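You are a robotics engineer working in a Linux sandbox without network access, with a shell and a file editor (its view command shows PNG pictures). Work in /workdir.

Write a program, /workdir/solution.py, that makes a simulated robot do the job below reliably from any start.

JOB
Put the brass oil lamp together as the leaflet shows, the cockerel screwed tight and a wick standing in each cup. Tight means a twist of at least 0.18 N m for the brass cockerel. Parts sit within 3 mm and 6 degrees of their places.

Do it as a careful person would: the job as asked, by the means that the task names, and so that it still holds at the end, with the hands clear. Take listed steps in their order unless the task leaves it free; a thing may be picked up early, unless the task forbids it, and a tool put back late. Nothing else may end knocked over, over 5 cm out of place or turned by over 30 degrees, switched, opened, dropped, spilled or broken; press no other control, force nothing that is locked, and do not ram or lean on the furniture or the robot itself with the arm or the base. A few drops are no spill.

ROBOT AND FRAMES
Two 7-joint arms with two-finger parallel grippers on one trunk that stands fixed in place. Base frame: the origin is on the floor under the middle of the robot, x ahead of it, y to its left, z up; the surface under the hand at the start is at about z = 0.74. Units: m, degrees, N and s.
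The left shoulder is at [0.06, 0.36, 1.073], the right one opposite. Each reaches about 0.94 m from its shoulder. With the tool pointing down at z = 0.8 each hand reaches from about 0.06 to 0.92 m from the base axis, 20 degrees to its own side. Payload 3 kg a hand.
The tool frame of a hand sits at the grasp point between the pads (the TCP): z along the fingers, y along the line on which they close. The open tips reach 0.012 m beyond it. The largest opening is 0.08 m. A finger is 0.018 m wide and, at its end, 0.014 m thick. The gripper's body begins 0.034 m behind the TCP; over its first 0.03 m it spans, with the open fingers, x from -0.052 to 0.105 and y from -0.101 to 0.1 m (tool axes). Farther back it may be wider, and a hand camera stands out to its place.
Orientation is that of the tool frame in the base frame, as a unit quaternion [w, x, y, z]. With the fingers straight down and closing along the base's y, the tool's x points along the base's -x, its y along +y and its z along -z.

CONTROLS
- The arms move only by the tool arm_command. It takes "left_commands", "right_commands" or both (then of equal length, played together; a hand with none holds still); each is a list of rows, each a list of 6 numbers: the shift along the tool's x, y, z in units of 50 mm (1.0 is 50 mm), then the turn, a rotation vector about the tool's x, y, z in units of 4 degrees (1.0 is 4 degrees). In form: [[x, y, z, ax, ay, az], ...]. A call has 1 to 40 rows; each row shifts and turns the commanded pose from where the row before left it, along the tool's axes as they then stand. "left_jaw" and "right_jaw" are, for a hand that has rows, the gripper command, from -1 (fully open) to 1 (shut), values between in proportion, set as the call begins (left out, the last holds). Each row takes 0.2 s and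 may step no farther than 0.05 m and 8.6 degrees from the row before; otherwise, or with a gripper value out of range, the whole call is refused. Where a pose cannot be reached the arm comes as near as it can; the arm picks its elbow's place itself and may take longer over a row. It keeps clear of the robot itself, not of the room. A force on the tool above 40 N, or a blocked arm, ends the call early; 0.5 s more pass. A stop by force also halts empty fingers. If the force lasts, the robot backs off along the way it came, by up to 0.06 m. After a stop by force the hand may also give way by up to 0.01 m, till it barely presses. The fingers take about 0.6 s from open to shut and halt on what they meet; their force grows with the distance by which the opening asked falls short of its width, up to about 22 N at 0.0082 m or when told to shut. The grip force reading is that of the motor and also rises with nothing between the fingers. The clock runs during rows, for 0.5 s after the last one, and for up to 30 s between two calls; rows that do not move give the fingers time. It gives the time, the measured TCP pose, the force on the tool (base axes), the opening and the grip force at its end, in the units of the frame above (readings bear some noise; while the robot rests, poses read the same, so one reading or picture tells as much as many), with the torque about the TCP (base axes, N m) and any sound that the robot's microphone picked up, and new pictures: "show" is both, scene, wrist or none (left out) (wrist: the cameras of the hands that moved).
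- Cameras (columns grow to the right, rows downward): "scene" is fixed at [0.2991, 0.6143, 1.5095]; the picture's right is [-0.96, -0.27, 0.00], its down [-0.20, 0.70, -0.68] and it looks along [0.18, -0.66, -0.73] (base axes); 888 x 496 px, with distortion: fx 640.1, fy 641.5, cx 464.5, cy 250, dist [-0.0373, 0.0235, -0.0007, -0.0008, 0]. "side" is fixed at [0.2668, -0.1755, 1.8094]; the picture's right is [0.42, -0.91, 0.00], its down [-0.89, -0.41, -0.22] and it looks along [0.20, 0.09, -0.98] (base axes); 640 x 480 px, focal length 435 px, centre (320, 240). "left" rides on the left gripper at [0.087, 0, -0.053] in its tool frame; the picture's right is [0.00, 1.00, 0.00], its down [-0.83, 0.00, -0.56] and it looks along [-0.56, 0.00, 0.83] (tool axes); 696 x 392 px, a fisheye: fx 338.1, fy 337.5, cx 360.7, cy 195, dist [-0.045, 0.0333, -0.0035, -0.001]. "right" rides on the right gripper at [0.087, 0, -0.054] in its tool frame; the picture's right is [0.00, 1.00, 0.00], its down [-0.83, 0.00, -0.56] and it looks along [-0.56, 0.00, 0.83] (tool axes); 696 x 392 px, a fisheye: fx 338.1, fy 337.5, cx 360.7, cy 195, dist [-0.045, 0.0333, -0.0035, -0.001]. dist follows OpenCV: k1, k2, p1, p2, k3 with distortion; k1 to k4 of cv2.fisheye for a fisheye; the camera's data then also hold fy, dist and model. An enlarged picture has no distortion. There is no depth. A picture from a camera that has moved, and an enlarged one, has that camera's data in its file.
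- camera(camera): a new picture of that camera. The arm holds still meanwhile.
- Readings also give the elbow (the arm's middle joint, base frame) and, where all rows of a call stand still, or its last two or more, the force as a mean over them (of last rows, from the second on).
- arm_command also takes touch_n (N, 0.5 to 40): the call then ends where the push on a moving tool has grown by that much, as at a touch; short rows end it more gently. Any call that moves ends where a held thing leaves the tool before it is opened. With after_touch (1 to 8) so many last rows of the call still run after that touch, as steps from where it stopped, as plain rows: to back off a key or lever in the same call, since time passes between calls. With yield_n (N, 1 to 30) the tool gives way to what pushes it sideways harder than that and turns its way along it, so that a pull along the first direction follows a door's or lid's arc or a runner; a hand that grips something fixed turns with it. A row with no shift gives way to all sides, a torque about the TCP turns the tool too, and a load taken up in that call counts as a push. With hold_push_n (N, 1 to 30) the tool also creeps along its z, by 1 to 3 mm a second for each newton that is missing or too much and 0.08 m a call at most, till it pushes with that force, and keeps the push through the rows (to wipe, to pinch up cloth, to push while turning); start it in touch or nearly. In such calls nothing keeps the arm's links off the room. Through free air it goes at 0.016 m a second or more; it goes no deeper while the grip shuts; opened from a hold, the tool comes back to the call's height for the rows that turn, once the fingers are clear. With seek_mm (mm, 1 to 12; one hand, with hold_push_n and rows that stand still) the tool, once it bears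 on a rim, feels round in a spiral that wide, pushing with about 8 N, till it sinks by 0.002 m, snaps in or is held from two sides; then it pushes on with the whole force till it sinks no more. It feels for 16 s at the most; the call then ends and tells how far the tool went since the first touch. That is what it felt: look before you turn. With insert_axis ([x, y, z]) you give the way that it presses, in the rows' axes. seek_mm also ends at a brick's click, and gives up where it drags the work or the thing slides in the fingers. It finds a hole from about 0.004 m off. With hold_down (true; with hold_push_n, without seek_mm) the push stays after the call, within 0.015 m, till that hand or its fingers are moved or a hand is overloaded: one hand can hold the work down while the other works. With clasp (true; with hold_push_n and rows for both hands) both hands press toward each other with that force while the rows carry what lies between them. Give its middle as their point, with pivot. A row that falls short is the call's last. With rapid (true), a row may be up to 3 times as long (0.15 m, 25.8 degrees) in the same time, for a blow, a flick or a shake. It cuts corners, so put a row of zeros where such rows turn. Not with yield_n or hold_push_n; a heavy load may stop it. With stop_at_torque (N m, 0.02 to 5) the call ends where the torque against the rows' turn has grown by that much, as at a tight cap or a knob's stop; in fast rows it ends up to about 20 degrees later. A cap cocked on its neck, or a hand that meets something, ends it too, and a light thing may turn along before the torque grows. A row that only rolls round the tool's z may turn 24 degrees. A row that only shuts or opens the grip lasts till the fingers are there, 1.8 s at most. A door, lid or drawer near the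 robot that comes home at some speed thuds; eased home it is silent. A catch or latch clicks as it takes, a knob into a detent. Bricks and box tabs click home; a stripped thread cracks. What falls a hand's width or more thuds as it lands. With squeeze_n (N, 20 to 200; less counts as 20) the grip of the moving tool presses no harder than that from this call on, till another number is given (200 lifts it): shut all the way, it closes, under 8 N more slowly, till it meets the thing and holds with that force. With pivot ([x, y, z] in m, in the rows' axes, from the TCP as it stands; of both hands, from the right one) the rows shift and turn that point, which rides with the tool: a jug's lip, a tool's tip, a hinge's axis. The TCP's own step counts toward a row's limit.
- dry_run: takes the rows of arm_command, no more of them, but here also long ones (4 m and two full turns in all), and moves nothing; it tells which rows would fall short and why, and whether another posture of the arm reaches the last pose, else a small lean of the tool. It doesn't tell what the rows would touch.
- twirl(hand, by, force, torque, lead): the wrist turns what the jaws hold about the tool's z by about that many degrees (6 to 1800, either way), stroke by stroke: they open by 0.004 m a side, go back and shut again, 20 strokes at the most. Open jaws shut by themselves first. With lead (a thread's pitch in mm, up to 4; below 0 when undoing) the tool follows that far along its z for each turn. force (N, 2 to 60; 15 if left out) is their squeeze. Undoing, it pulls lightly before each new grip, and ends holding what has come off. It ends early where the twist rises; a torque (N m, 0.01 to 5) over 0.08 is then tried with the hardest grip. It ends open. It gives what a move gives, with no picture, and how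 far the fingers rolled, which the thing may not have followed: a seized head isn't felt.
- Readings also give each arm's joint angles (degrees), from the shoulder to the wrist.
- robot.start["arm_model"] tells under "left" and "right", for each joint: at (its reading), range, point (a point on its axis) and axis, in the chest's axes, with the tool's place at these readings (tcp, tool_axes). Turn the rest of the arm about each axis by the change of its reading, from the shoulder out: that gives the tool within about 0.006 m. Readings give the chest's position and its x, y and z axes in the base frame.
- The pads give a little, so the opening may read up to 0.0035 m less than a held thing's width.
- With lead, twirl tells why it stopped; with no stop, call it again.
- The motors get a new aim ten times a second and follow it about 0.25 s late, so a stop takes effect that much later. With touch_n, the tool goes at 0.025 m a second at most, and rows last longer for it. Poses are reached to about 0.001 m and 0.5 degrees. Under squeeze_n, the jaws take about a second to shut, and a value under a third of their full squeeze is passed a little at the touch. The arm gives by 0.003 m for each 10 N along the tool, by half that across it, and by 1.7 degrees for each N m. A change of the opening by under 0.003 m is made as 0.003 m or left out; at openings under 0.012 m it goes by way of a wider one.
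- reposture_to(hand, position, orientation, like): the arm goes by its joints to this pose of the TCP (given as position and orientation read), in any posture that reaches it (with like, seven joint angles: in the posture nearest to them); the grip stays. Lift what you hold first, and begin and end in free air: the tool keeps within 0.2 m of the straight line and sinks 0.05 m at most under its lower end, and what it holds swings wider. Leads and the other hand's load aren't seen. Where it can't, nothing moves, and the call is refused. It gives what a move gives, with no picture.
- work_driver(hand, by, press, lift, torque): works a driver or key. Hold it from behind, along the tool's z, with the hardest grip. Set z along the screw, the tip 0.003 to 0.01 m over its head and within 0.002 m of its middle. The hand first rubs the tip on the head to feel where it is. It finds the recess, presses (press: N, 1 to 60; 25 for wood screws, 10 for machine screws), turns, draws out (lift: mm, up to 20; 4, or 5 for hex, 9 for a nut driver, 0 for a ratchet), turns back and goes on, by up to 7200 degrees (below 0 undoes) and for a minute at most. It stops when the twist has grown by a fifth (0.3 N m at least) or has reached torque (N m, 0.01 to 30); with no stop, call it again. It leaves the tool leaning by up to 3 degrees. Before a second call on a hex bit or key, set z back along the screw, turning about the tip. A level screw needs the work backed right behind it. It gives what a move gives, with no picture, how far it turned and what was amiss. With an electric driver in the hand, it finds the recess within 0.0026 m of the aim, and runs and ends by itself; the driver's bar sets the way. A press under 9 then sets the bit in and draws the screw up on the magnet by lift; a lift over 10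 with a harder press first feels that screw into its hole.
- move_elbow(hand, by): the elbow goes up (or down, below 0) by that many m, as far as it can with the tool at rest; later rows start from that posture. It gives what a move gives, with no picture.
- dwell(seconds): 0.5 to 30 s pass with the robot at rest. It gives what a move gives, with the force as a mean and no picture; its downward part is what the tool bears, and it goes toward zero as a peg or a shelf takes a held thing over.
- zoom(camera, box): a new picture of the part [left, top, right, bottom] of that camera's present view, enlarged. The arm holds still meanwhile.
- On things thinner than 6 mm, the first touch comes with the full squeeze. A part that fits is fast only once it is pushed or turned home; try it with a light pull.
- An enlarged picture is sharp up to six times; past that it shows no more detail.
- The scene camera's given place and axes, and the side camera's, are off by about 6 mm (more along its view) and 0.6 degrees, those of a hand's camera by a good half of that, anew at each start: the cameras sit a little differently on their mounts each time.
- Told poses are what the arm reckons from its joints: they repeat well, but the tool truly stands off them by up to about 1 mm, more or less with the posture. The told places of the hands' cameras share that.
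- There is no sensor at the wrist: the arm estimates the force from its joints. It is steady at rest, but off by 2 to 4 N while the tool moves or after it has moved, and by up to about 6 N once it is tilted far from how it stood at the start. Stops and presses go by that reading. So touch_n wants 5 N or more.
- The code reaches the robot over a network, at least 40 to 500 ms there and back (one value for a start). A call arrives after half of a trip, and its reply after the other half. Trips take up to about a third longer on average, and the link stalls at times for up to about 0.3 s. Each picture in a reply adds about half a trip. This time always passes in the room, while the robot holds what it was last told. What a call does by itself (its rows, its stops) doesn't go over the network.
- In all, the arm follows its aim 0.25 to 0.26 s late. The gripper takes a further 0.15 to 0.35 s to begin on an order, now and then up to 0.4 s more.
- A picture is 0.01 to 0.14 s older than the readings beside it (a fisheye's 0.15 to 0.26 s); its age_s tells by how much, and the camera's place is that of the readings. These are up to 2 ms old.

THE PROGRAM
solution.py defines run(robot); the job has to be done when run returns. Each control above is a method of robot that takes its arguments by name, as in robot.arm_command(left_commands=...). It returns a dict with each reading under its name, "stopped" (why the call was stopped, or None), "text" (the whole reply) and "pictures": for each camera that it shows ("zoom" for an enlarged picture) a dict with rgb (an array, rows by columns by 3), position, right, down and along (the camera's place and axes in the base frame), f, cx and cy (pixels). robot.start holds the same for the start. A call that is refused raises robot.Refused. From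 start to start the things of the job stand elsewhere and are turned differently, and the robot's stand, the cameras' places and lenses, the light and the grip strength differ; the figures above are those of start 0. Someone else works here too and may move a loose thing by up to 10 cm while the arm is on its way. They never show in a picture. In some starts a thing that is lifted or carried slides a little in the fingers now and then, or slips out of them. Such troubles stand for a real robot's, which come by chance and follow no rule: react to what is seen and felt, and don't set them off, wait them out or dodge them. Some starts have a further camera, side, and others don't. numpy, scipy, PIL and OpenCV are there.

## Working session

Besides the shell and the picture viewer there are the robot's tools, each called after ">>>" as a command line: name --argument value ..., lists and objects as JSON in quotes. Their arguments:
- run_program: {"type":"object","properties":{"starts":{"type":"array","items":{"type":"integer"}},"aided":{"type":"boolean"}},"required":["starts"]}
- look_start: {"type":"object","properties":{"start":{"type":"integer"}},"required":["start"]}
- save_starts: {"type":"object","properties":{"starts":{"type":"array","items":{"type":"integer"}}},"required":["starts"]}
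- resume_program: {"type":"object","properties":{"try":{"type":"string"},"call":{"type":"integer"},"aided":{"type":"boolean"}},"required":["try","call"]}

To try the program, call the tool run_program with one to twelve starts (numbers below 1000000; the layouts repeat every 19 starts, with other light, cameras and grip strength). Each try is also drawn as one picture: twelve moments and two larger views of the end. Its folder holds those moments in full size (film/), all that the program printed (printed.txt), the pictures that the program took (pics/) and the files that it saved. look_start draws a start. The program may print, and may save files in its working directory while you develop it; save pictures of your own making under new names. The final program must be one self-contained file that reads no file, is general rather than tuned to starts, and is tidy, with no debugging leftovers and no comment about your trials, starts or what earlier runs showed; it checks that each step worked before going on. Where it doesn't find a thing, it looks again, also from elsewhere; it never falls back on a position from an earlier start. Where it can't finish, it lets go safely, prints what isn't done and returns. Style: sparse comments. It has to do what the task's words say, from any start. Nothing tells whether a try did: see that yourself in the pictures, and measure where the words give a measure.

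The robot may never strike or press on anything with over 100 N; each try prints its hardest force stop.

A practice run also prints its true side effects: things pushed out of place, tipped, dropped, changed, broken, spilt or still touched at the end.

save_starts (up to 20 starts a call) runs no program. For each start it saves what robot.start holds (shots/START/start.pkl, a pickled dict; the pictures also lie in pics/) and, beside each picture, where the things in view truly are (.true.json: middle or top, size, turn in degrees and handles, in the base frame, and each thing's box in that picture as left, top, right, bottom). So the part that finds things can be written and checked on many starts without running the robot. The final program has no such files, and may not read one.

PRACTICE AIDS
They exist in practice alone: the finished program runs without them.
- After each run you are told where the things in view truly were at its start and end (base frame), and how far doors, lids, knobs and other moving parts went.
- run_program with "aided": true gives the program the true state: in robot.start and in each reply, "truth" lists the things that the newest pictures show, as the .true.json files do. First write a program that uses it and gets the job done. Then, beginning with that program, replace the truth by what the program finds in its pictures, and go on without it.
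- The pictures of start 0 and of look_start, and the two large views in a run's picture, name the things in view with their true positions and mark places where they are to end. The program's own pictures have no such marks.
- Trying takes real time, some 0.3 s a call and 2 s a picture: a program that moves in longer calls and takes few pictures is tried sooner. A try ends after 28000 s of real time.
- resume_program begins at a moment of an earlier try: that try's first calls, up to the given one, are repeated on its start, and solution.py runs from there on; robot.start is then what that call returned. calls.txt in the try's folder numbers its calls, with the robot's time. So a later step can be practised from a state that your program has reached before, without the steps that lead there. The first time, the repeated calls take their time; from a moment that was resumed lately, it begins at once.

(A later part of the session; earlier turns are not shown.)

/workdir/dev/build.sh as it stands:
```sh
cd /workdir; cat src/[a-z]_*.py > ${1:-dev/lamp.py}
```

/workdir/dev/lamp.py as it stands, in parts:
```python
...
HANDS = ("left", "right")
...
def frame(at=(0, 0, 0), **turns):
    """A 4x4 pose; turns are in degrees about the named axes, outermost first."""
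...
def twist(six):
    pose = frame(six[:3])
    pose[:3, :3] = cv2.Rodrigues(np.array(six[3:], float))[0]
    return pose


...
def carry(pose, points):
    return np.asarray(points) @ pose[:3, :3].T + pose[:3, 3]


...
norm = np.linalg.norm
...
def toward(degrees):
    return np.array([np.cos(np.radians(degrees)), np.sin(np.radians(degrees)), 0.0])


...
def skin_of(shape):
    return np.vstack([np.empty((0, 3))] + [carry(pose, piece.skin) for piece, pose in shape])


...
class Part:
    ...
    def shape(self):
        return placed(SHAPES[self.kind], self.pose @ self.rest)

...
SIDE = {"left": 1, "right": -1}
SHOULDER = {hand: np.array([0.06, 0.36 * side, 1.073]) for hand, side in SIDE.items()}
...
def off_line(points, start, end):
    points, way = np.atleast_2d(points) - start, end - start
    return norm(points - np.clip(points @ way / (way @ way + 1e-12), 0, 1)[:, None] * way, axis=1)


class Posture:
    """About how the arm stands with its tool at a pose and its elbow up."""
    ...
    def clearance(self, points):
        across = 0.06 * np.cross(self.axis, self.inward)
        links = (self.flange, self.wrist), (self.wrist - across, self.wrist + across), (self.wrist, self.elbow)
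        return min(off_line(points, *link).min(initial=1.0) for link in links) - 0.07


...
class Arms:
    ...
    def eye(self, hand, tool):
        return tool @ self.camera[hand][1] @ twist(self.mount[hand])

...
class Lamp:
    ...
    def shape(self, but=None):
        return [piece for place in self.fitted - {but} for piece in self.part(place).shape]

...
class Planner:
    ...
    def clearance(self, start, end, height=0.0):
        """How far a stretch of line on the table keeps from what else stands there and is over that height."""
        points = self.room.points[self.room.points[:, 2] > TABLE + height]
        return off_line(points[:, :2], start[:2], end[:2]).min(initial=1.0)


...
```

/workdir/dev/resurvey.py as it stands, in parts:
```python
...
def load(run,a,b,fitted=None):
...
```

```bash
cd /workdir; cat > dev/armlog.py <<'E'
import pickle,sys,numpy as np
run=sys.argv[1];lo,hi=int(sys.argv[2]),int(sys.argv[3])
A,M=pickle.load(open(f'/workdir/runs/{run}/arm.pkl','rb'))
for n,name,stack,hands,r in A:
    if lo<=n<=hi:
        for h in hands:
            h='left' if h=='left' else 'right'
            print(n,name[:4],h[0],'/'.join(s for s in stack[:5] if s not in('call','play','g','_jaws','_reach')),r[h+'_position'],'F',r[h+'_ft_force'],'gap',r[h+'_finger_gap'],'q',[round(x) for x in r[h+'_joint angles']],'el',np.round(r[h+'_elbow'],2))
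E
python3 dev/armlog.py 029_start114 650 700; grep -n -E "^\[(6[4-9][0-9]|70[0-9]) " runs/029_start114/log.txt | cut -c1-260 | grep -v "fit wick\|fit cup"
```

```text
651 arm_ l go/park/make_way/within_reach [0.3313, 0.5607, 1.1008] F [-0.7, -1.2, -0.3] gap 0.0618 q [-147, 70, 130, 146, -46, 93, 7] el [-0.14  0.56  1.23]
654 arm_ r go/travel/take [0.6566, 0.08, 1.0676] F [2.7, -1.5, -2.0] gap 0.0383 q [-108, -37, 139, 80, 0, 60, 67] el [ 0.19 -0.15  1.29]
655 move r travel/take/_take/follow [0.6565, 0.0798, 1.0678] F [3.1, -1.1, -1.2] gap 0.0383 q [-112, -35, 144, 80, -5, 60, 70] el [ 0.19 -0.16  1.29]
656 arm_ r go/travel/take [0.6584, 0.0788, 0.8477] F [3.0, -1.1, -1.3] gap 0.0383 q [-112, -54, 144, 87, 5, 38, 72] el [ 0.21 -0.1   1.21]
658 arm_ r go/grasp/_grasp [0.6917, 0.0581, 0.7756] F [0.1, -1.0, -0.6] gap 0.0383 q [-117, -64, 146, 80, 8, 35, 69] el [ 0.24 -0.1   1.15]
660 arm_ r reach/grasp [0.6909, 0.0585, 0.7562] F [1.7, 0.1, 0.6] gap 0.0383 q [-118, -66, 147, 78, 8, 34, 71] el [ 0.25 -0.1   1.14]
661 arm_ r jaws/grasp [0.6909, 0.0585, 0.7563] F [1.8, -0.1, 0.7] gap 0.0162 q [-118, -66, 147, 78, 8, 34, 71] el [ 0.25 -0.1   1.14]
662 arm_ r go/take/_take [0.6566, 0.0773, 0.8464] F [3.3, -0.5, -2.1] gap 0.0162 q [-111, -53, 144, 88, 5, 38, 72] el [ 0.21 -0.1   1.21]
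663 arm_ r go/travel/stand [0.3798, -0.0187, 1.07] F [3.6, -0.2, -0.4] gap 0.0162 q [-88, 31, 141, 153, -89, 44, -78] el [ 0.12 -0.47  1.38]
664 move r travel/stand/follow/fit_next [0.3799, -0.0183, 1.0706] F [2.6, -1.4, -0.6] gap 0.0162 q [-112, 25, 162, 153, -83, 33, -79] el [ 0.06 -0.43  1.39]
665 arm_ r go/travel/stand [0.3813, -0.0183, 0.8263] F [2.5, -1.8, 1.0] gap 0.0162 q [-88, -20, 142, 144, -131, 27, -9] el [ 0.11 -0.19  1.35]
667 arm_ r go/lower/stand [0.4428, -0.0025, 0.7894] F [3.1, -0.6, -1.2] gap 0.0162 q [-98, -32, 146, 131, -139, 23, 0] el [ 0.14 -0.14  1.3 ]
668 arm_ r reach/lower [0.4432, -0.0018, 0.7646] F [2.6, -0.8, 1.2] gap 0.0162 q [-99, -36, 148, 129, -140, 24, 3] el [ 0.14 -0.13  1.29]
669 arm_ r jaws/release/stand [0.4431, -0.0017, 0.7647] F [2.5, -0.7, 1.3] gap 0.0343 q [-99, -36, 148, 129, -140, 24, 3] el [ 0.14 -0.13  1.29]
670 arm_ r go/release/stand [0.3803, -0.0187, 0.8342] F [3.3, -1.1, -0.2] gap 0.0343 q [-87, -18, 140, 145, -130, 27, -11] el [ 0.1  -0.2   1.35]
671 arm_ l go_both/survey/take_stock/_take_stock [0.3848, 0.4507, 1.1003] F [0.6, 0.1, -1.1] gap 0.0618 q [-123, 64, 131, 144, -47, 98, -23] el [-0.03  0.61  1.26]
671 arm_ r go_both/survey/take_stock/_take_stock [0.3837, -0.4496, 1.1006] F [1.0, -1.9, -0.5] gap 0.0343 q [-130, 57, 134, 145, -42, 93, -28] el [-0.05 -0.57  1.29]
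674 arm_ l go_both/survey/take_stock/_take_stock [0.344, 0.1902, 1.0998] F [0.0, 0.7, -1.0] gap 0.0618 q [-112, 38, 146, 142, -12, 84, 37] el [0.05 0.51 1.36]
674 arm_ r go_both/survey/take_stock/_take_stock [0.3458, -0.1906, 1.1001] F [-0.1, -2.1, -1.5] gap 0.0343 q [-110, 39, 145, 142, -13, 84, 38] el [ 0.05 -0.51  1.36]
677 arm_ l go_both/survey/take_stock/_take_stock [0.5651, 0.1909, 1.0998] F [-0.6, -0.4, -0.8] gap 0.0618 q [-107, -10, 120, 105, 10, 85, 2] el [0.16 0.29 1.38]
677 arm_ r go_both/survey/take_stock/_take_stock [0.5649, -0.1905, 1.1003] F [0.5, -1.1, -1.3] gap 0.0343 q [-104, -11, 118, 105, 11, 86, 2] el [ 0.16 -0.28  1.38]
680 arm_ l go_both/survey/take_stock/_take_stock [0.6636, 0.4511, 1.0997] F [-0.9, -0.3, 0.2] gap 0.0618 q [-134, -16, 123, 103, 4, 67, -100] el [0.2  0.32 1.36]
680 arm_ r go_both/survey/take_stock/_take_stock [0.664, -0.4513, 1.0996] F [0.6, -0.7, -2.3] gap 0.0343 q [-133, -17, 121, 103, 5, 67, -100] el [ 0.2  -0.31  1.36]
683 arm_ r go/park/make_way/travel [0.3293, -0.5604, 1.0994] F [2.0, -0.6, -2.3] gap 0.0343 q [-150, 68, 131, 147, -45, 91, 6] el [-0.14 -0.55  1.24]
684 arm_ l go/travel/tour/sight_lamp [0.3926, 0.218, 1.0682] F [0.7, -0.5, -0.2] gap 0.0618 q [-113, 35, 143, 144, -25, 76, -14] el [0.06 0.5  1.37]
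685 move l travel/tour/sight_lamp/find_lamp/take_stock [0.3929, 0.2192, 1.0677] F [0.1, -0.7, 0.2] gap 0.0618 q [-130, 30, 158, 145, -16, 73, -22] el [0.03 0.45 1.39]
686 arm_ l go/travel/tour/sight_lamp [0.3936, 0.2161, 1.0463] F [-1.2, -1.0, 0.4] gap 0.0618 q [-126, 29, 154, 147, -18, 70, -20] el [0.04 0.45 1.38]
690 arm_ l go/travel/take [0.4872, 0.0002, 1.0691] F [-0.9, 1.3, 0.0] gap 0.0211 q [-23, 40, 74, 94, -14, 93, -125] el [0.29 0.37 1.3 ]
691 move l travel/take/_take/follow [0.4874, 0.0008, 1.0695] F [-1.0, 0.0, -0.5] gap 0.0211 q [9, 20, 29, 94, 9, 92, -143] el [0.22 0.29 1.35]
692 arm_ l go/travel/take [0.4871, 0.0003, 0.8602] F [-1.3, -0.2, -0.3] gap 0.0211 q [12, 35, 26, 104, 2, 68, -145] el [0.29 0.28 1.29]
694 arm_ l go/grasp/_grasp [0.4475, -0.0005, 0.792] F [0.3, -0.8, -1.3] gap 0.0211 q [13, 38, 25, 112, 3, 57, -145] el [0.3  0.27 1.28]
696 arm_ l reach/grasp [0.4482, 0.0008, 0.7718] F [0.2, 0.0, -0.4] gap 0.0211 q [14, 41, 25, 110, 2, 56, -145] el [0.31 0.26 1.26]
697 arm_ l jaws/grasp [0.4488, 0.0006, 0.774] F [0.0, 1.4, 4.8] gap 0.0043 q [14, 41, 25, 110, 2, 57, -145] el [0.31 0.26 1.26]
698 arm_ l go/take/_take [0.4892, -0.0006, 0.8587] F [0.4, -0.4, -2.1] gap 0.0054 q [12, 35, 26, 104, 3, 68, -145] el [0.29 0.28 1.29]
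699 arm_ l withdraw/attempt/_attempt/run [0.4891, -0.0005, 0.8587] F [0.2, -0.2, -1.8] gap 0.0043 q [12, 35, 26, 104, 3, 68, -145] el [0.29 0.28 1.29]
700 arm_ l withdraw/attempt/_attempt/run [0.531, -0.0005, 1.0707] F [0.2, -1.5, -2.2] gap 0.0043 q [9, 28, 29, 83, 5, 97, -142] el [0.26 0.29 1.32]
341:[645 1160s]    elbow left [0.0281, 0.4532, 1.3839] 
342:[647 1161s]    fit lamp s=0.60 d(1.2 0.6) turn 0.0 err(-0.9 1.1 0.0) tilt0 1.6s
344:[650 1167s]    close_look -> wick r0.02 from 0.86/90 (0.689,0.060) 0.89/90 err(-1.5 2.5 4.0) tilt90 1.6s
345:[650 1167s]    find_loose -> missing [] wic/90:0.89(0.688,0.062) 1.7s
346:[650 1167s]    way_aside -> wick [0.688 0.062] (np.float64(0.89), array([ 0.45, -0.  ])) 0.5s
347:[653 1173s] take wick right ease 0.89 (0.691 0.061 0.756 y-29 t-26) -> place None (0.443 -0.002 0.757 y-165 t50)
348:[655 1179s]    elbow right [0.1939, -0.159, 1.2919] 
350:[657 1181s]    close_look -> wick r0.012 from 0.89/90 (0.688,0.062) 0.98/90 err(-1.4 -0.1 4.0) tilt90 1.2s
351:[659 1184s]    still_there -> wick s=1.00 d(0.4 0.5 0.3) 0.1s
352:[660 1186s]    LEANT ['the right forearm leant on something, up to 5 N']
353:[661 1187s]    LEANT ['the right forearm leant on something, up to 6 N']
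354:[661 1187s]    grasp -> gap 0.0162 off(0.2 -0.3 0.4) grip 31.7 0.1s
355:[662 1189s]    LEANT ['the right forearm leant on something, up to 6 N']
356:[664 1198s]    elbow right [0.06, -0.4289, 1.3918] 
357:[666 1200s]    TRUTH new cotton wick [0.39, -0.016, 0.827] tilt 14 [0.807, 0.846]
358:[666 1200s]    load wick True took d(-5.2 -0.2 4.3) sw 0.0 err(-5.2 -1.3 -3.0) tilt14 | s=0.55 d(-5.2 -0.2 4.3) sw 0.0 | s=0.82 d(0.4 -0.5 0.9) sw 0.6
359:[668 1204s]    lower -> off(0.3 0.1 0.3) F [2.6, -0.8, 1.2] gap 0.0162 0.0s
360:[670 1207s]    stand -> [ 0.447 -0.001] 0.2s
361:[672 1213s]    TRUTH new cotton wick [0.447, 0.0, 0.757] tilt 0 [0.74, 0.774]
362:[685 1232s]    elbow left [0.0251, 0.45, 1.3851] 
363:[687 1233s]    fit lamp s=0.59 d(-0.7 -2.0) turn 0.0 err(-1.0 1.5 0.0) tilt0 2.0s
364:[687 1233s]    find_loose -> missing [] wic:1.06(0.444,-0.000) 0.1s
365:[687 1233s]    best_way -> 1.06 0.1s
366:[689 1233s] take wick left ease 1.06 (0.444 -0.000 0.772 y-180 t-30) -> place 12 (0.381 0.232 0.888 y-101 t-30)
367:[691 1242s]    elbow left [0.2249, 0.2941, 1.3471] 
369:[693 1244s]    close_look -> wick r0.012 from 1.06/0 (0.444,-0.000) 0.94/0 err(1.0 0.2 0.0) tilt0 0.1s
370:[695 1246s]    still_there -> wick s=0.84 d(0.7 -0.3 -0.8) 0.1s
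371:[697 1249s]    arm left {} [0.4488, 0.0006, 0.774] F [0.0, 1.4, 4.8] Mz 0.07 gap 0.0043 the force on the tool passed its limit a  
372:[697 1249s]    grasp -> gap 0.0043 off(0.8 0.4 2.0) grip 31.5 0.1s
373:[698 1250s]    arm left {} [0.4892, -0.0006, 0.8587] F [0.4, -0.4, -2.1] Mz 0.08 gap 0.0054 the held thing left the tool; the comman  
374:[698 1250s] SETBACK stopped in row 4 (left hand): the held thing left the tool; the commanded pose is now the measured one
375:[708 1262s]    load wick True took d(-0.6 -1.3 -1.0) sw 0.0 err(1.5 0.5 1.0) tilt2 | s=0.69 d(-0.6 -1.3 -1.0) sw 0.0 | s=0.68 d(1.8 -1.3 -3.4) sw 1.8
```

```bash
cd /workdir; for f in $(grep -l "passed its limit" runs/0[12]*/log.txt); do echo "== $f"; grep -E "take |passed its limit|centre_wick|draw_out|move_lamp" $f | grep -B1 "passed its limit" | cut -c1-200; done | tail -70; cat dev/wickgrip.py | head -30
```

```text
== runs/015_start46/log.txt
[216 370s] draw_out left (0.590 0.420 0.757 y-268 t25) (-200.3 0.4 0.0)
[220 388s]    arm left {} [0.5908, 0.4514, 0.8394] F [-1.2, 0.9, 0.4] Mz 0.03 gap 0.0797 the force on the tool passed its limit a  
[220 388s] SETBACK stopped in row 2 (left hand): the force on the tool passed its limit at 40 N (the readings are from after the stop); the commanded pose is now the measured one
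--
[268 473s] draw_out left (0.590 0.420 0.757 y-268 t25) (-200.5 0.4 0.0)
[272 492s]    arm left {} [0.5912, 0.4513, 0.8384] F [-0.6, 0.3, -0.8] Mz -0.03 gap 0.0797 the force on the tool passed its limit a  
[272 492s] SETBACK stopped in row 2 (left hand): the force on the tool passed its limit at 40 N (the readings are from after the stop); the commanded pose is now the measured one
--
[320 580s] draw_out left (0.590 0.419 0.757 y-268 t25) (-200.4 0.8 0.0)
[324 599s]    arm left {} [0.5899, 0.4526, 0.8398] F [0.2, 0.6, 0.1] Mz 0.09 gap 0.0797 the force on the tool passed its limit a  
[324 599s] SETBACK stopped in row 2 (left hand): the force on the tool passed its limit at 40 N (the readings are from after the stop); the commanded pose is now the measured one
--
[374 690s] draw_out left (0.590 0.419 0.757 y-268 t25) (-200.4 0.5 0.0)
[378 709s]    arm left {} [0.5895, 0.4526, 0.8392] F [-1.0, 0.7, 1.2] Mz -0.02 gap 0.0797 the force on the tool passed its limit a  
[378 709s] SETBACK stopped in row 2 (left hand): the force on the tool passed its limit at 40 N (the readings are from after the stop); the commanded pose is now the measured one
== runs/015_start48/log.txt
[190 298s] take ribbed stem left ease 1.20 (0.448 -0.090 0.773 y-90 t-0) -> place 3 (0.602 0.027 0.901 y-78 t-0)
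[194 306s]    arm left {} [0.451, -0.092, 0.7949] F [0.0, 1.0, 2.7] Mz 0.1 gap 0.0441 the force on the tool passed its limit a  
[194 306s] SETBACK stopped in row 3 (left hand): the force on the tool passed its limit at 40 N (the readings are from after the stop); the commanded pose is now the measured one
== runs/017_start82/log.txt
[228 461s] take bulbous stem left ease 0.96 (0.416 0.198 0.795 y-90 t-28) -> place None (0.443 0.163 0.765 y30 t56)
[235 474s]    arm left {} [0.4161, 0.1983, 0.7949] F [0.5, -2.6, -1.0] Mz -0.16 gap 0.0266 the force on the tool passed its limit a  
== runs/018_start97/log.txt
[301 528s] take wick left ease 1.08 (0.639 -0.189 0.772 y-30 t-30) -> place 11 (0.652 0.117 0.888 y-52 t-30)
[308 540s]    arm left {} [0.6394, -0.1872, 0.7734] F [-0.7, -2.6, 1.4] Mz 0.22 gap 0.0058 the force on the tool passed its limit a  
== runs/019_start68/log.txt
[525 816s] take wick left ease 1.20 (0.448 0.001 0.772 y-60 t-28) -> place None (0.443 -0.013 0.752 y-120 t56)
[532 826s]    arm left {} [0.4487, 0.0022, 0.7742] F [-1.4, 1.8, 4.2] Mz 0.09 gap 0.0048 the force on the tool passed its limit a  
== runs/023_start113/log.txt
[395 627s] take wick left ease 1.07 (0.765 0.123 0.772 y-105 t-30) -> place 10 (0.705 0.085 0.888 y-127 t-30)
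[402 637s]    arm left {} [0.7648, 0.1234, 0.7737] F [1.6, -0.6, -0.1] Mz -0.14 gap 0.0046 the force on the tool passed its limit a  
== runs/029_start112/log.txt
[445 766s] take wick right ease 1.08 (0.546 -0.179 0.772 y60 t-30) -> place 10 (0.605 -0.013 0.888 y-237 t-30)
[453 779s]    arm right {} [0.5456, -0.1776, 0.7739] F [-0.8, -1.6, 1.1] Mz 0.07 gap 0.0047 the force on the tool passed its limit a  
== runs/029_start114/log.txt
[689 1233s] take wick left ease 1.06 (0.444 -0.000 0.772 y-180 t-30) -> place 12 (0.381 0.232 0.888 y-101 t-30)
[697 1249s]    arm left {} [0.4488, 0.0006, 0.774] F [0.0, 1.4, 4.8] Mz 0.07 gap 0.0043 the force on the tool passed its limit a  
== runs/029_start139/log.txt
[510 801s] centre_wick left 10 (0.625 0.054 0.888 y-126 t-30)
[518 814s]    arm left {} [0.6279, 0.0546, 0.8908] F [0.0, 0.7, 1.6] Mz 0.12 gap 0.0059 the force on the tool passed its limit a  
import sys; sys.path.insert(0,'/workdir/dev')
import lamp as L
from lamp import *
for rest in FALLEN['wick']:
  part=Part('wick',frame(),rest)
  for hold in (.011,.012,.013,.014,.015,.016):
    out=[]
    for tilt,yaw in [(48,0),(51,0),(53,0),(56,0),(-35,180),(-32,180),(-28,180)]:
        point=carry(rest,hold*UP)
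        g=off_table(part,[drawn_back(tool_at(point,yaw,tilt),.004)],.04)
        if not g: out.append('   --   '); continue
        g=g[0]
        ax=carry(inv(g),np.linspace(.003,.0105,16)[:,None]*UP)
        depth=np.minimum(np.minimum(.009-abs(ax[:,0]),.012-ax[:,2]),ax[:,2]+.005)
        out.append(f"t{tilt}: {lean(most_upright('wick',g)):3.0f} d{depth.max()*1000:.1f}/{depth.min()*1000:.1f}")
    print(round(lean(rest)),hold,*out,sep=' | ')
```

```bash
cd /workdir; cat > dev/t10.py <<'E'
import glob,re,collections,numpy as np
D=collections.defaultdict(list)
for f in sorted(glob.glob('runs/0[12]*/log.txt')):
    if int(f[5:8])<16: continue
    cur=None
    for l in open(f):
        m=re.search(r'take (\S+( stem)?) \w+ ease \S+ \((\S+) (\S+) (\S+) y\S+ t(\S+)\)',l)
        if m: cur=(m[1],float(m[5]),int(m[6].replace('-0','0') if m[6]=='-0' else m[6]))
        m=re.search(r'grasp -> gap (\S+) off\((\S+) (\S+) (\S+)\) grip (\S+)',l)
        if m and cur and cur[0]=='wick' and cur[1]>.77:
            D[cur[2]].append((float(m[1])*1000,float(m[4]),float(m[5]))); cur=None
for t,v in sorted(D.items()):
    v=np.array(v); print(t,len(v),'gap',np.percentile(v[:,0],[5,50,95]).round(1),'dz',np.percentile(v[:,1],[5,25,50,75,95,100]).round(1))
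E
python3 dev/t10.py
```

```text
-30 101 gap [4.4 4.7 4.9] dz [-0.3  0.1  0.4  0.7  1.9  4.1]
-28 72 gap [4.3 4.6 4.8] dz [-0.4  0.   0.3  0.5  0.9  2.2]
-24 204 gap [4.3 4.6 4.8] dz [-0.5 -0.1  0.2  0.4  1.   2. ]
-18 17 gap [4.3 4.6 4.7] dz [-0.3 -0.2  0.   0.3  0.7  0.8]
0 9 gap [4.3 4.5 4.8] dz [-0.3 -0.1 -0.1  0.2  0.4  0.5]
18 4 gap [4.6 4.8 5. ] dz [-0.2 -0.1  0.   0.2  0.3  0.3]
32 1 gap [4.5 4.5 4.5] dz [-0.1 -0.1 -0.1 -0.1 -0.1 -0.1]
44 3 gap [4.5 4.5 4.7] dz [-0.3 -0.1  0.1  0.2  0.2  0.2]
54 1 gap [4.6 4.6 4.6] dz [-0.2 -0.2 -0.2 -0.2 -0.2 -0.2]
62 3 gap [4.2 4.2 4.5] dz [-0.4 -0.4 -0.4 -0.4 -0.3 -0.3]
```

```bash
cd /workdir; sh dev/build.sh; cat > dev/t11.py <<'E'
import sys,pickle; sys.path.insert(0,'/workdir/dev')
from lamp import *
def joints(M,h,r):
    m=M[h]; J=m['joints'] if 'joints' in m else m
    return m
A,M=pickle.load(open('/workdir/runs/029_start114/arm.pkl','rb'))
print(M['right'])
E
python3 dev/t11.py; grep -E "LAB|move_lamp|fit lamp" runs/029_start114/log.txt | cut -c1-200 | tail -22; grep -E "^\[(9[0-9]|10[0-5]) " runs/029_start135/log.txt | cut -c1-200; python3 dev/armlog.py 029_start135 92 104
```

```text
{'at': [-0.34, -34.18, 4.39, 159.69, 3.08, 54.53, 1.54], 'range': [[-164.0, 164.0], [-99.0, 99.0], [-164.0, 164.0], [6.0, 174.0], [-164.0, 164.0], [-33.0, 179.0], [-209.0, 119.0]], 'point': [[0.06, -0.36, 0.0], [0.06, -0.36, 0.0], [-0.1175, -0.3589, 0.2614], [-0.0494, -0.353, 0.3076], [0.3106, -0.339, 0.1514], [0.3106, -0.339, 0.1514], [0.3985, -0.3367, 0.0443]], 'axis': [[0.0, 0.0, 1.0], [0.0059, 1.0, 0.0], [-0.5618, 0.0033, 0.8273], [-0.0574, 0.9974, -0.043], [0.8134, 0.0217, -0.5814], [-0.0262, 0.9997, 0.0007], [-0.0013, 0.0007, -1.0]], 'slides': [False, False, False, False, False, False, False], 'tcp': [0.3983, -0.3366, -0.0557],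 'tool_axes': [[-1.0, 0.0007, 0.0013], [0.0007, 1.0, 0.0007], [-0.0013, 0.0007, -1.0]]}
[92 173s]    fit lamp s=0.80 d(1.4 -1.1) turn 0.0 err(-0.7 -0.1 0.0) tilt0 0.1s
[119 242s]    fit lamp s=0.76 d(0.2 1.2) turn 0.0 err(-0.5 1.1 0.0) tilt0 0.1s
[138 268s]    fit lamp s=0.64 d(0.3 -0.3) turn 0.0 err(-0.4 1.5 0.0) tilt0 0.1s
[157 296s]    fit lamp s=0.64 d(-0.5 -0.0) turn 0.0 err(-0.9 1.4 0.0) tilt0 0.2s
[183 354s]    fit lamp s=0.63 d(3.1 -4.5) turn -15.4 err(-1.5 -0.7 0.0) tilt0 1.1s
[202 395s]    fit lamp s=0.63 d(-0.0 1.7) turn -0.5 err(-1.5 1.0 0.0) tilt0 0.2s
[240 486s]    fit lamp s=0.64 d(-0.7 0.4) turn -0.3 err(-1.2 1.5 0.0) tilt0 0.2s
[282 591s]    fit lamp s=0.69 d(-2.5 -0.7) turn -1.3 err(-1.7 -0.3 0.0) tilt0 1.2s
[324 651s] move_lamp left (0.509 -0.007 0.960 y-84 t-0) -> [0.45 0.06 0.74]
[329 665s]    fit lamp s=0.58 d(-0.9 1.6) turn -0.5 err(-0.7 1.0 0.0) tilt0 0.2s
[359 707s]    fit lamp s=0.66 d(0.6 -2.2) turn -1.6 err(-0.6 1.3 -0.0) tilt0 1.4s
[368 720s]    fit lamp s=0.60 d(-0.6 -0.1) turn -0.0 err(-1.2 1.2 -0.0) tilt0 0.2s
[381 742s]    fit lamp s=0.66 d(0.2 0.1) turn -0.1 err(-1.0 1.3 -0.0) tilt0 1.4s
[526 957s] move_lamp left (0.450 0.057 0.960 y-87 t-0) -> [0.42 0.18 0.74]
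[530 972s]    fit lamp s=0.62 d(-0.0 3.4) turn -0.0 err(-0.2 1.5 -0.0) tilt0 0.2s
[560 1015s]    fit lamp s=0.59 d(1.7 0.1) turn -0.4 err(-0.5 1.4 0.0) tilt0 1.6s
[570 1029s]    fit lamp s=0.56 d(-0.7 -0.7) turn -0.0 err(-1.1 0.6 0.0) tilt0 0.2s
[583 1051s]    fit lamp s=0.61 d(0.3 0.3) turn -0.0 err(-0.8 1.0 0.0) tilt0 1.7s
[611 1104s]    fit lamp s=0.60 d(1.5 1.5) turn -0.0 err(-1.0 1.2 0.0) tilt0 1.6s
[647 1161s]    fit lamp s=0.60 d(1.2 0.6) turn 0.0 err(-0.9 1.1 0.0) tilt0 1.6s
[687 1233s]    fit lamp s=0.59 d(-0.7 -2.0) turn 0.0 err(-1.0 1.5 0.0) tilt0 2.0s
[729 1296s]    fit lamp s=0.61 d(1.8 2.4) turn 0.0 err(-0.3 0.9 -0.0) tilt0 2.0s
[92 156s]    fit wick s=0.94 d(-0.2 1.2) turn 0.0 err(0.2 -0.9 -0.0) tilt0 0.1s
[92 156s]    close_look -> wick r0.012 from 1.08/0 (0.639,-0.189) 0.94/0 err(0.2 -0.9 -0.0) tilt0 0.1s
[94 158s]    still_there -> wick s=0.86 d(0.5 0.2 -0.4) 0.1s
[96 162s]    grasp -> gap 0.0046 off(0.4 0.7 0.3) grip 42.7 0.1s
[100 171s]    TRUTH new cotton wick [0.812, 0.149, 0.814] tilt 84 [0.8, 0.827]
[100 171s]    load wick True took d(1.8 1.1 -1.2) sw 0.0 err(16.7 -5.7 13.7) tilt84 | s=0.84 d(1.8 1.1 -1.2) sw 0.0 | s=0.85 d(1.7 1.1 -1.2) sw 0.8
[102 176s]    LEANT ['the left forearm leant on something, up to 30 N']
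[102 176s]    arm left {'touch_n': 7} [0.8668, 0.1327, 0.7885] F [0.4, 1.9, 0.7] Mz -0.39 gap 0.0046 the arm was blocked (forearm on somethin  
[103 177s] SETBACK the wick does not go down
93 arm_ l go/grasp/_grasp [0.6382, -0.1887, 0.7913] F [-1.6, -0.9, 0.9] gap 0.0207 q [31, 60, 15, 78, 12, 22, -49] el [0.32 0.18 1.16]
95 arm_ l reach/grasp [0.6396, -0.1872, 0.7723] F [-1.3, 0.6, 1.5] gap 0.0207 q [31, 62, 15, 77, 12, 20, -49] el [0.32 0.18 1.15]
96 arm_ l jaws/grasp [0.6396, -0.1872, 0.7723] F [-1.2, 0.9, 1.4] gap 0.0046 q [31, 62, 15, 77, 12, 20, -49] el [0.32 0.18 1.15]
97 arm_ l go/take/_take [0.6289, -0.1493, 0.8621] F [-1.4, 0.1, 1.1] gap 0.0046 q [25, 46, 18, 92, 13, 21, -50] el [0.3  0.22 1.24]
98 arm_ l go/travel/stand [0.7971, 0.1515, 1.0704] F [-0.9, 1.7, 1.1] gap 0.0046 q [10, 27, -1, 100, -63, -6, -120] el [0.27 0.32 1.32]
99 arm_ l go/travel/stand [0.7979, 0.1521, 0.8156] F [-0.6, 1.7, 0.9] gap 0.0046 q [32, 61, -25, 97, -16, -33, -145] el [0.34 0.22 1.16]
101 arm_ l go/lower/stand [0.8652, 0.1331, 0.7862] F [-1.1, 1.2, 1.0] gap 0.0046 q [24, 74, -19, 70, -22, -22, -143] el [0.37 0.25 1.09]
102 arm_ l reach/lower [0.8668, 0.1327, 0.7885] F [0.4, 1.9, 0.7] gap 0.0046 q [24, 73, -20, 70, -22, -21, -142] el [0.37 0.25 1.09]
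103 arm_ l go/lower/stand [0.8669, 0.1329, 0.7861] F [0.0, 1.6, 0.7] gap 0.0046 q [24, 74, -20, 70, -21, -21, -142] el [0.37 0.25 1.09]
104 arm_ l withdraw/attempt/_attempt/run [0.867, 0.1328, 0.7862] F [-0.2, 1.7, 0.6] gap 0.0046 q [24, 74, -20, 70, -21, -21, -142] el [0.37 0.25 1.09]
```

```bash
cd /workdir; cat > dev/fk.py <<'E'
import sys,pickle,re; sys.path.insert(0,'/workdir/dev')
from lamp import *
def fk(m,q):
    T=np.eye(4); P=[];AX=[];TT=[]
    for at,p,a,v in zip(m['at'],m['point'],m['axis'],q):
        p=np.array(p);a=np.array(a)
        P.append(carry(T,p)+[0,0,1.073]);AX.append(T[:3,:3]@a)
        T=T@frame(p)@twist([0,0,0,*(a*np.radians(v-at))])@frame(-p);TT.append(T)
    return np.array(P),np.array(AX),carry(T,m['tcp'])+[0,0,1.073]
def tool(r,h):
    p=frame(r[h+'_position']);p[:3,:3]=Rotation.from_quat(np.roll(r[h+'_orientation'],-1)).as_matrix();return p
def load(run): return pickle.load(open(f'/workdir/runs/{run}/arm.pkl','rb'))
E
cat > dev/t11.py <<'E'
from fk import *
def case(run,calls,h,pts):
    A,M=load(run)
    for n,name,st,hs,r in A:
        if n in calls:
            P,AX,tcp=fk(M[h],r[h+'_joint angles']); po=Posture(h,tool(r,h))
            d=off_line(pts,P[3],P[4]); i=d.argmin()
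            z=AX[4];y=AX[5];x=np.cross(y,z)
            loc=np.array([x,y,z])@(pts[i]-P[4])
            print(n,'elbow',P[3].round(3),r[h+'_elbow'],'model',po.elbow.round(3),'wrist',P[4].round(3),po.wrist.round(3),'d',d[i].round(3),'loc',loc.round(3),'model clr',round(po.clearance(pts),3),'bend',round(po.bend))
L=Lamp(frame((0.42,0.18,.74)));L.fitted=set(range(5))
import json
case('029_start114',range(656,663),'right',skin_of(L.shape()))
st=pickle.load(open('/workdir/runs/029_start135/state.pkl','rb'));print(st[0][:3,3])
L=Lamp(st[0]);case('029_start135',range(99,104),'left',skin_of(L.shape()))
E
cd dev; python3 t11.py; grep -A3 "move_lamp left (0.450" ../runs/029_start114/log.txt | cut -c1-200; grep -E "^\[5[23][0-9] " ../runs/029_start114/log.txt | cut -c1-220; grep -E "move_lamp|site_at" ../runs/029_start135/log.txt | head -4
```

```text
656 elbow [ 0.213 -0.105  1.207] [0.213, -0.1039, 1.208] model [ 0.272 -0.174  1.178] wrist [0.517 0.06  1.021] [0.528 0.05  1.028] d 0.148 loc [-0.021  0.147  0.008] model clr 0.038 bend 60
658 elbow [ 0.245 -0.103  1.152] [0.2449, -0.1029, 1.1522] model [ 0.297 -0.175  1.131] wrist [0.548 0.042 0.948] [0.56  0.031 0.956] d 0.151 loc [0.051 0.142 0.009] model clr 0.041 bend 55
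660 elbow [ 0.25  -0.103  1.14 ] [0.25, -0.1031, 1.1401] model [ 0.3   -0.173  1.119] wrist [0.549 0.041 0.93 ] [0.56  0.03  0.937] d 0.14 loc [ 0.036  0.136 -0.001] model clr 0.028 bend 54
661 elbow [ 0.25  -0.103  1.14 ] [0.25, -0.1031, 1.1401] model [ 0.3   -0.173  1.119] wrist [0.549 0.04  0.93 ] [0.56  0.03  0.937] d 0.141 loc [ 0.036  0.137 -0.001] model clr 0.028 bend 54
662 elbow [ 0.211 -0.104  1.208] [0.211, -0.1039, 1.2091] model [ 0.271 -0.175  1.179] wrist [0.515 0.058 1.019] [0.525 0.048 1.027] d 0.148 loc [-0.025  0.145  0.009] model clr 0.038 bend 59
[0.67822976 0.05557853 0.74      ]
99 elbow [0.343 0.223 1.161] [0.3428, 0.2229, 1.1621] model [0.342 0.298 1.118] wrist [0.605 0.255 0.871] [0.597 0.241 0.864] d 0.193 loc [ 0.094 -0.129 -0.109] model clr 0.075 bend -10
101 elbow [0.369 0.254 1.087] [0.3691, 0.2539, 1.0879] model [0.36  0.279 1.055] wrist [0.675 0.239 0.842] [0.654 0.199 0.828] d 0.153 loc [ 0.046 -0.128 -0.069] model clr 0.009 bend -3
102 elbow [0.368 0.254 1.089] [0.368, 0.2529, 1.0889] model [0.361 0.281 1.057] wrist [0.677 0.239 0.846] [0.658 0.203 0.832] d 0.155 loc [ 0.044 -0.131 -0.07 ] model clr 0.012 bend -2
103 elbow [0.368 0.253 1.086] [0.3681, 0.2529, 1.087] model [0.361 0.281 1.055] wrist [0.677 0.238 0.844] [0.657 0.202 0.83 ] d 0.153 loc [ 0.044 -0.129 -0.068] model clr 0.01 bend -2
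[526 957s] move_lamp left (0.450 0.057 0.960 y-87 t-0) -> [0.42 0.18 0.74]
[530 972s]    fit lamp s=0.62 d(-0.0 3.4) turn -0.0 err(-0.2 1.5 -0.0) tilt0 0.2s
[532 974s]    still_there -> cockerel s=0.77 d(0.0 0.5 0.0) 0.1s
[534 978s]    grasp -> gap 0.0078 off(0.1 0.1 -0.1) grip 31.8 0.1s
[520 950s]    load wick True took d(-0.3 -0.6 -0.5) sw 0.0 err(0.3 -0.9 0.2) tilt0 | s=0.64 d(-0.3 -0.6 -0.5) sw 0.0 | s=0.76 d(1.9 -0.6 -1.9) sw 0.9
[521 950s]    fit cup s=0.83 d(1.7 0.4) turn 0.0 err(0.3 -1.3 -0.0) tilt0 0.1s
[523 954s]    lower -> off(0.2 -0.2 -0.1) F [0.7, -1.7, 0.9] gap 0.0046 0.0s
[526 957s]    fit cup s=0.82 d(-0.3 -0.6) turn 0.0 err(-0.0 -1.9 -0.0) tilt0 0.1s
[526 957s]    fit wick s=0.92 d(0.5 -1.0) turn 0.0 err(-0.5 -1.9 -0.0) tilt0 0.0s
[526 957s]    examine -> 14 1.1 0.1s
[526 957s]    way_aside -> wick [0.716 0.029] None 1.8s
[526 957s]    unblock -> wick False 0.0s
[526 957s]    draw_out -> wick False 0.9s
[526 957s]    site_at -> [0.42 0.18 0.74] -20 0.6s
[526 957s] move_lamp left (0.450 0.057 0.960 y-87 t-0) -> [0.42 0.18 0.74]
[530 972s]    fit lamp s=0.62 d(-0.0 3.4) turn -0.0 err(-0.2 1.5 -0.0) tilt0 0.2s
[532 974s]    still_there -> cockerel s=0.77 d(0.0 0.5 0.0) 0.1s
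[534 978s]    grasp -> gap 0.0078 off(0.1 0.1 -0.1) grip 31.8 0.1s
[536 985s]    reach False F [-1.1, -0.1, -25.1] -> [-0.3, -1.6, -24.5] M [0.18, -0.12, 0.05] off(0.5 -1.2 7.0) gap 0.0078
[537 986s]    reach True F [-0.3, -1.6, -24.5] -> [-2.0, -0.7, -22.1] M [0.2, -0.13, 0.05] off(-0.6 0.2 0.6) gap 0.0078
[538 987s]    opened left Mz 0.05 -> -0.02 F [-0.2, -0.1, 0.2]
[539 989s] SETBACK the lamp did not get to its place
[40 68s]    site_at -> [0.678 0.056 0.74 ] 36 1.4s
[68 116s]    site_at -> [0.679 0.055 0.74 ] 36 1.3s
[133 221s]    site_at -> [0.679 0.054 0.74 ] 36 1.7s
[173 302s]    site_at -> [0.68  0.055 0.74 ] 36 1.4s
```

```bash
cd /workdir; grep -n -B6 -A1 -E "blocked|leant" runs/027_start139/log.txt | cut -c1-230 | head -60; grep -E "fit lamp" runs/027_start139/log.txt | head -2; cat dev/res139.py | head -30; grep -l -E "blocked" runs/0[12]*/log.txt
```

```text
33-[88 850s]    close_look -> cup r0.02 from 0.69/0 (0.683,0.188) 0.92/0 err(0.9 0.2 -0.0) tilt0 0.1s
34-[88 850s]    find_loose -> missing [] wic:1.04(0.345,-0.277) wic:1.03(0.388,-0.001) wic:1.02(0.704,-0.253) wic:1.01(0.709,-0.084) wic:0.90(0.653,-0.119) cup:0.92(0.684,0.189) 0.3s
35-[88 850s]    best_way -> 1.13 0.1s
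36-[90 850s] take cup left ease 1.13 (0.684 0.189 0.759 y-15 t-18) -> place 6 (0.564 0.107 0.864 y-97 t-18)
37-[93 855s]    fit cup s=0.87 d(-0.9 1.3) turn 0.0 err(-0.0 1.5 -0.0) tilt0 0.1s
38-[93 855s]    close_look -> cup r0.012 from 0.92/0 (0.684,0.189) 0.87/0 err(-0.0 1.5 -0.0) tilt0 0.1s
39:[94 856s]    arm left {} [0.6719, 0.1948, 0.8198] F [1.3, 0.7, 1.5] Mz -0.05 gap 0.0589 the arm was blocked; the commanded pose   
40:[94 856s] SETBACK stopped in row 3 (left hand): the arm was blocked; the commanded pose is now the measured one
41-[94 856s]    grasp failed gap 0.0589 off(-11.1 4.3 60.8) low 65.6
--
123-[236 1033s]    examine -> 13 1.4 0.1s
124-[236 1033s]    best_way -> 0.75 0.1s
125-[238 1033s] take wick right ease 0.75 (0.709 -0.083 0.772 y0 t-18) -> place 12 (0.497 0.068 0.888 y20 t-18)
126-[240 1037s]    elbow right [0.1921, -0.254, 1.353] 
127-[242 1039s]    fit wick s=0.96 d(-0.6 -0.8) turn 0.0 err(-1.5 -1.1 0.0) tilt0 0.1s
128-[242 1039s]    close_look -> wick r0.012 from 1.03/0 (0.709,-0.083) 0.96/0 err(-1.5 -1.1 0.0) tilt0 0.1s
129:[243 1040s]    arm right {} [0.6963, -0.0832, 0.8311] F [0.3, 0.3, -1.1] Mz -0.16 gap 0.0227 the arm was blocked (forearm on somethin  
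130:[243 1040s] SETBACK stopped in row 3 (right hand): the arm was blocked (forearm on something outside); the commanded pose is now the measured one
131-[243 1040s]    grasp failed gap 0.0227 off(-12.2 0.9 59.1) low 76.9
[28 760s]    fit lamp s=0.62 d(0.9 1.8) turn -0.6 err(-0.7 0.5 0.0) tilt0 1.7s
[54 810s]    fit lamp s=0.62 d(1.8 -1.9) turn 0.0 err(0.4 0.6 0.0) tilt0 1.6s

_ji = Job.__init__
def _jinit(s, robot):
    _ji(s, robot); b = s.bench
    b.lamp = Lamp(frame((.556, .043, TABLE), z=12)); b.lamp.fitted = {0, 1, 2, 3, 4, 5, 7, 8, 9}; b.lamp.tight = True
    s.arms.mount['left'][:] = [.001, -.0016, -.0077, *np.radians([.06, -.25, -.15])]
    s.arms.mount['right'][:] = [-.0006, -.0029, -.0021, *np.radians([.34, .08, -.19])]
    b.calibrated = set(HANDS); s.sited = s.set_aside = True
    for h in HANDS: s.arms.look(h)
    s.handler.withdraw()
    b.confirm(next(b.tour(b.lamp.pose[:3, 3] + .2 * UP, (10, 25))), COCKEREL)
Job.__init__ = _jinit
runs/011_start1/log.txt
runs/027_start139/log.txt
runs/029_start135/log.txt
```

View /workdir/runs/029_start114/film.png

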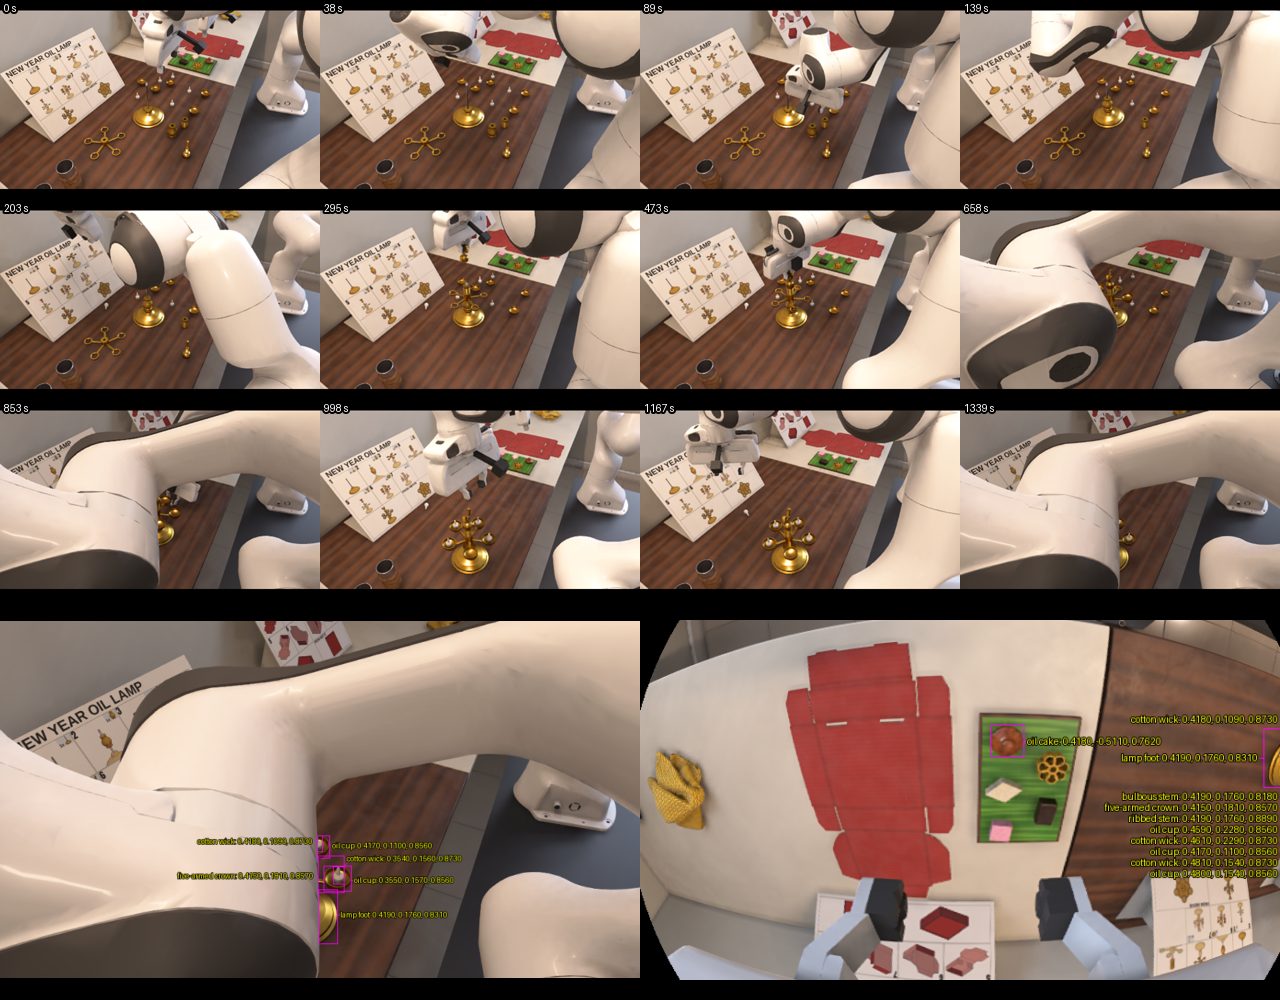

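```bash
cd /workdir/dev; cat > t12.py <<'E'
from fk import *
import glob
R=[]
for f in sorted(glob.glob('/workdir/runs/029*/arm.pkl')):
    A,M=pickle.load(open(f,'rb'))
    for n,name,st,hs,r in A:
        for h in hs:
            h='left' if h=='left' else 'right'
            T=tool(r,h)
            if T[2,3]>.87 or 'reach' not in st: continue
            q=r[h+'_joint angles'];P,AX,tcp=fk(M[h],q);po=Posture(h,T)
            lat=-SIDE[h]*np.cross(po.axis,po.inward); true=AX[5]*np.sign(AX[5]@lat)
            e=(P[4]+.09*true)-(po.wrist+.09*lat)
            sw=(P[3]-SHOULDER[h])@toward(po.outward+90)*-SIDE[h]
            R.append((n,(P[4]-po.wrist)@lat,e@lat,e[2],norm(e),sw,po.bend,abs(q[2])>90,np.sign(AX[5]@lat)*SIDE[h]*-1, (P[3]-po.elbow)[2]))
print({h:M[h]['axis'][5] for h in HANDS})
R=np.array(R);print(len(R),'flipped',R[:,7].mean(),'sign',R[:,8].mean())
for name,m in (('all',R[:,0]>0),('flipped',R[:,7]>0),('plain',R[:,7]==0),('bend>30',R[:,6]>30),('bend<30',R[:,6]<30)):
    print(name,m.sum())
    for k,lab in ((1,'wrist lat'),(2,'bulge lat'),(3,'bulge z'),(4,'bulge d'),(5,'elbow inward'),(9,'elbow z')): print('  ',lab,(np.percentile(R[m,k],[0,5,25,50,75,95,100])*1000).round())
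E
python3 t12.py
```

```text
{'left': [0.4787, 0.878, -0.0005], 'right': [-0.1499, 0.9887, -0.0001]}
219 flipped 0.2146118721461187 sign 1.0
all 219
   wrist lat [-88. -66. -24.  -4.  29.  59.  76.]
   bulge lat [-166.  -96.  -27.   -4.   24.   35.   36.]
   bulge z [-34. -12.  -2.   0.  10.  39. 102.]
   bulge d [  0.   5.  18.  39.  62. 112. 166.]
   elbow inward [-274. -115.  -62.  -21.   44.  131.  152.]
   elbow z [-93.  13.  43.  61.  75.  88.  94.]
flipped 47
   wrist lat [-81. -40.  22.  38.  45.  60.  76.]
   bulge lat [-138.  -50.   19.   29.   32.   35.   36.]
   bulge z [-34.  -9.  -2.   0.  12.  39.  70.]
   bulge d [ 11.  19.  44.  60.  69. 108. 141.]
   elbow inward [-274.   48.   87.  107.  130.  147.  152.]
   elbow z [-78.   6.  30.  44.  60.  78.  87.]
plain 172
   wrist lat [-88. -68. -30. -11.   9.  57.  74.]
   bulge lat [-166. -101.  -35.  -12.    8.   34.   36.]
   bulge z [-19. -12.  -2.   0.   9.  38. 102.]
   bulge d [  0.   4.  15.  31.  57. 112. 166.]
   elbow inward [-241. -116.  -68.  -36.   -3.   45.  127.]
   elbow z [-93.  21.  48.  64.  77.  88.  94.]
bend>30 133
   wrist lat [-52. -38. -19.  -3.  22.  44.  57.]
   bulge lat [-69. -47. -21.  -3.  19.  32.  35.]
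   bulge z [-17. -10.  -2.   0.   2.  17.  38.]
   bulge d [ 0.  2. 15. 28. 49. 68. 87.]
   elbow inward [-183.  -90.  -57.  -23.   46.  125.  152.]
   elbow z [-93.  13.  40.  57.  72.  88.  92.]
bend<30 86
   wrist lat [-88. -74. -41. -11.  40.  70.  76.]
   bulge lat [-166. -114.  -52.  -11.   30.   36.   36.]
   bulge z [-34. -14.  -3.   9.  25.  66. 102.]
   bulge d [  5.  11.  34.  61. 100. 124. 166.]
   elbow inward [-274. -184.  -67.  -20.   35.  133.  152.]
   elbow z [-78.  14.  53.  65.  76.  87.  94.]
```

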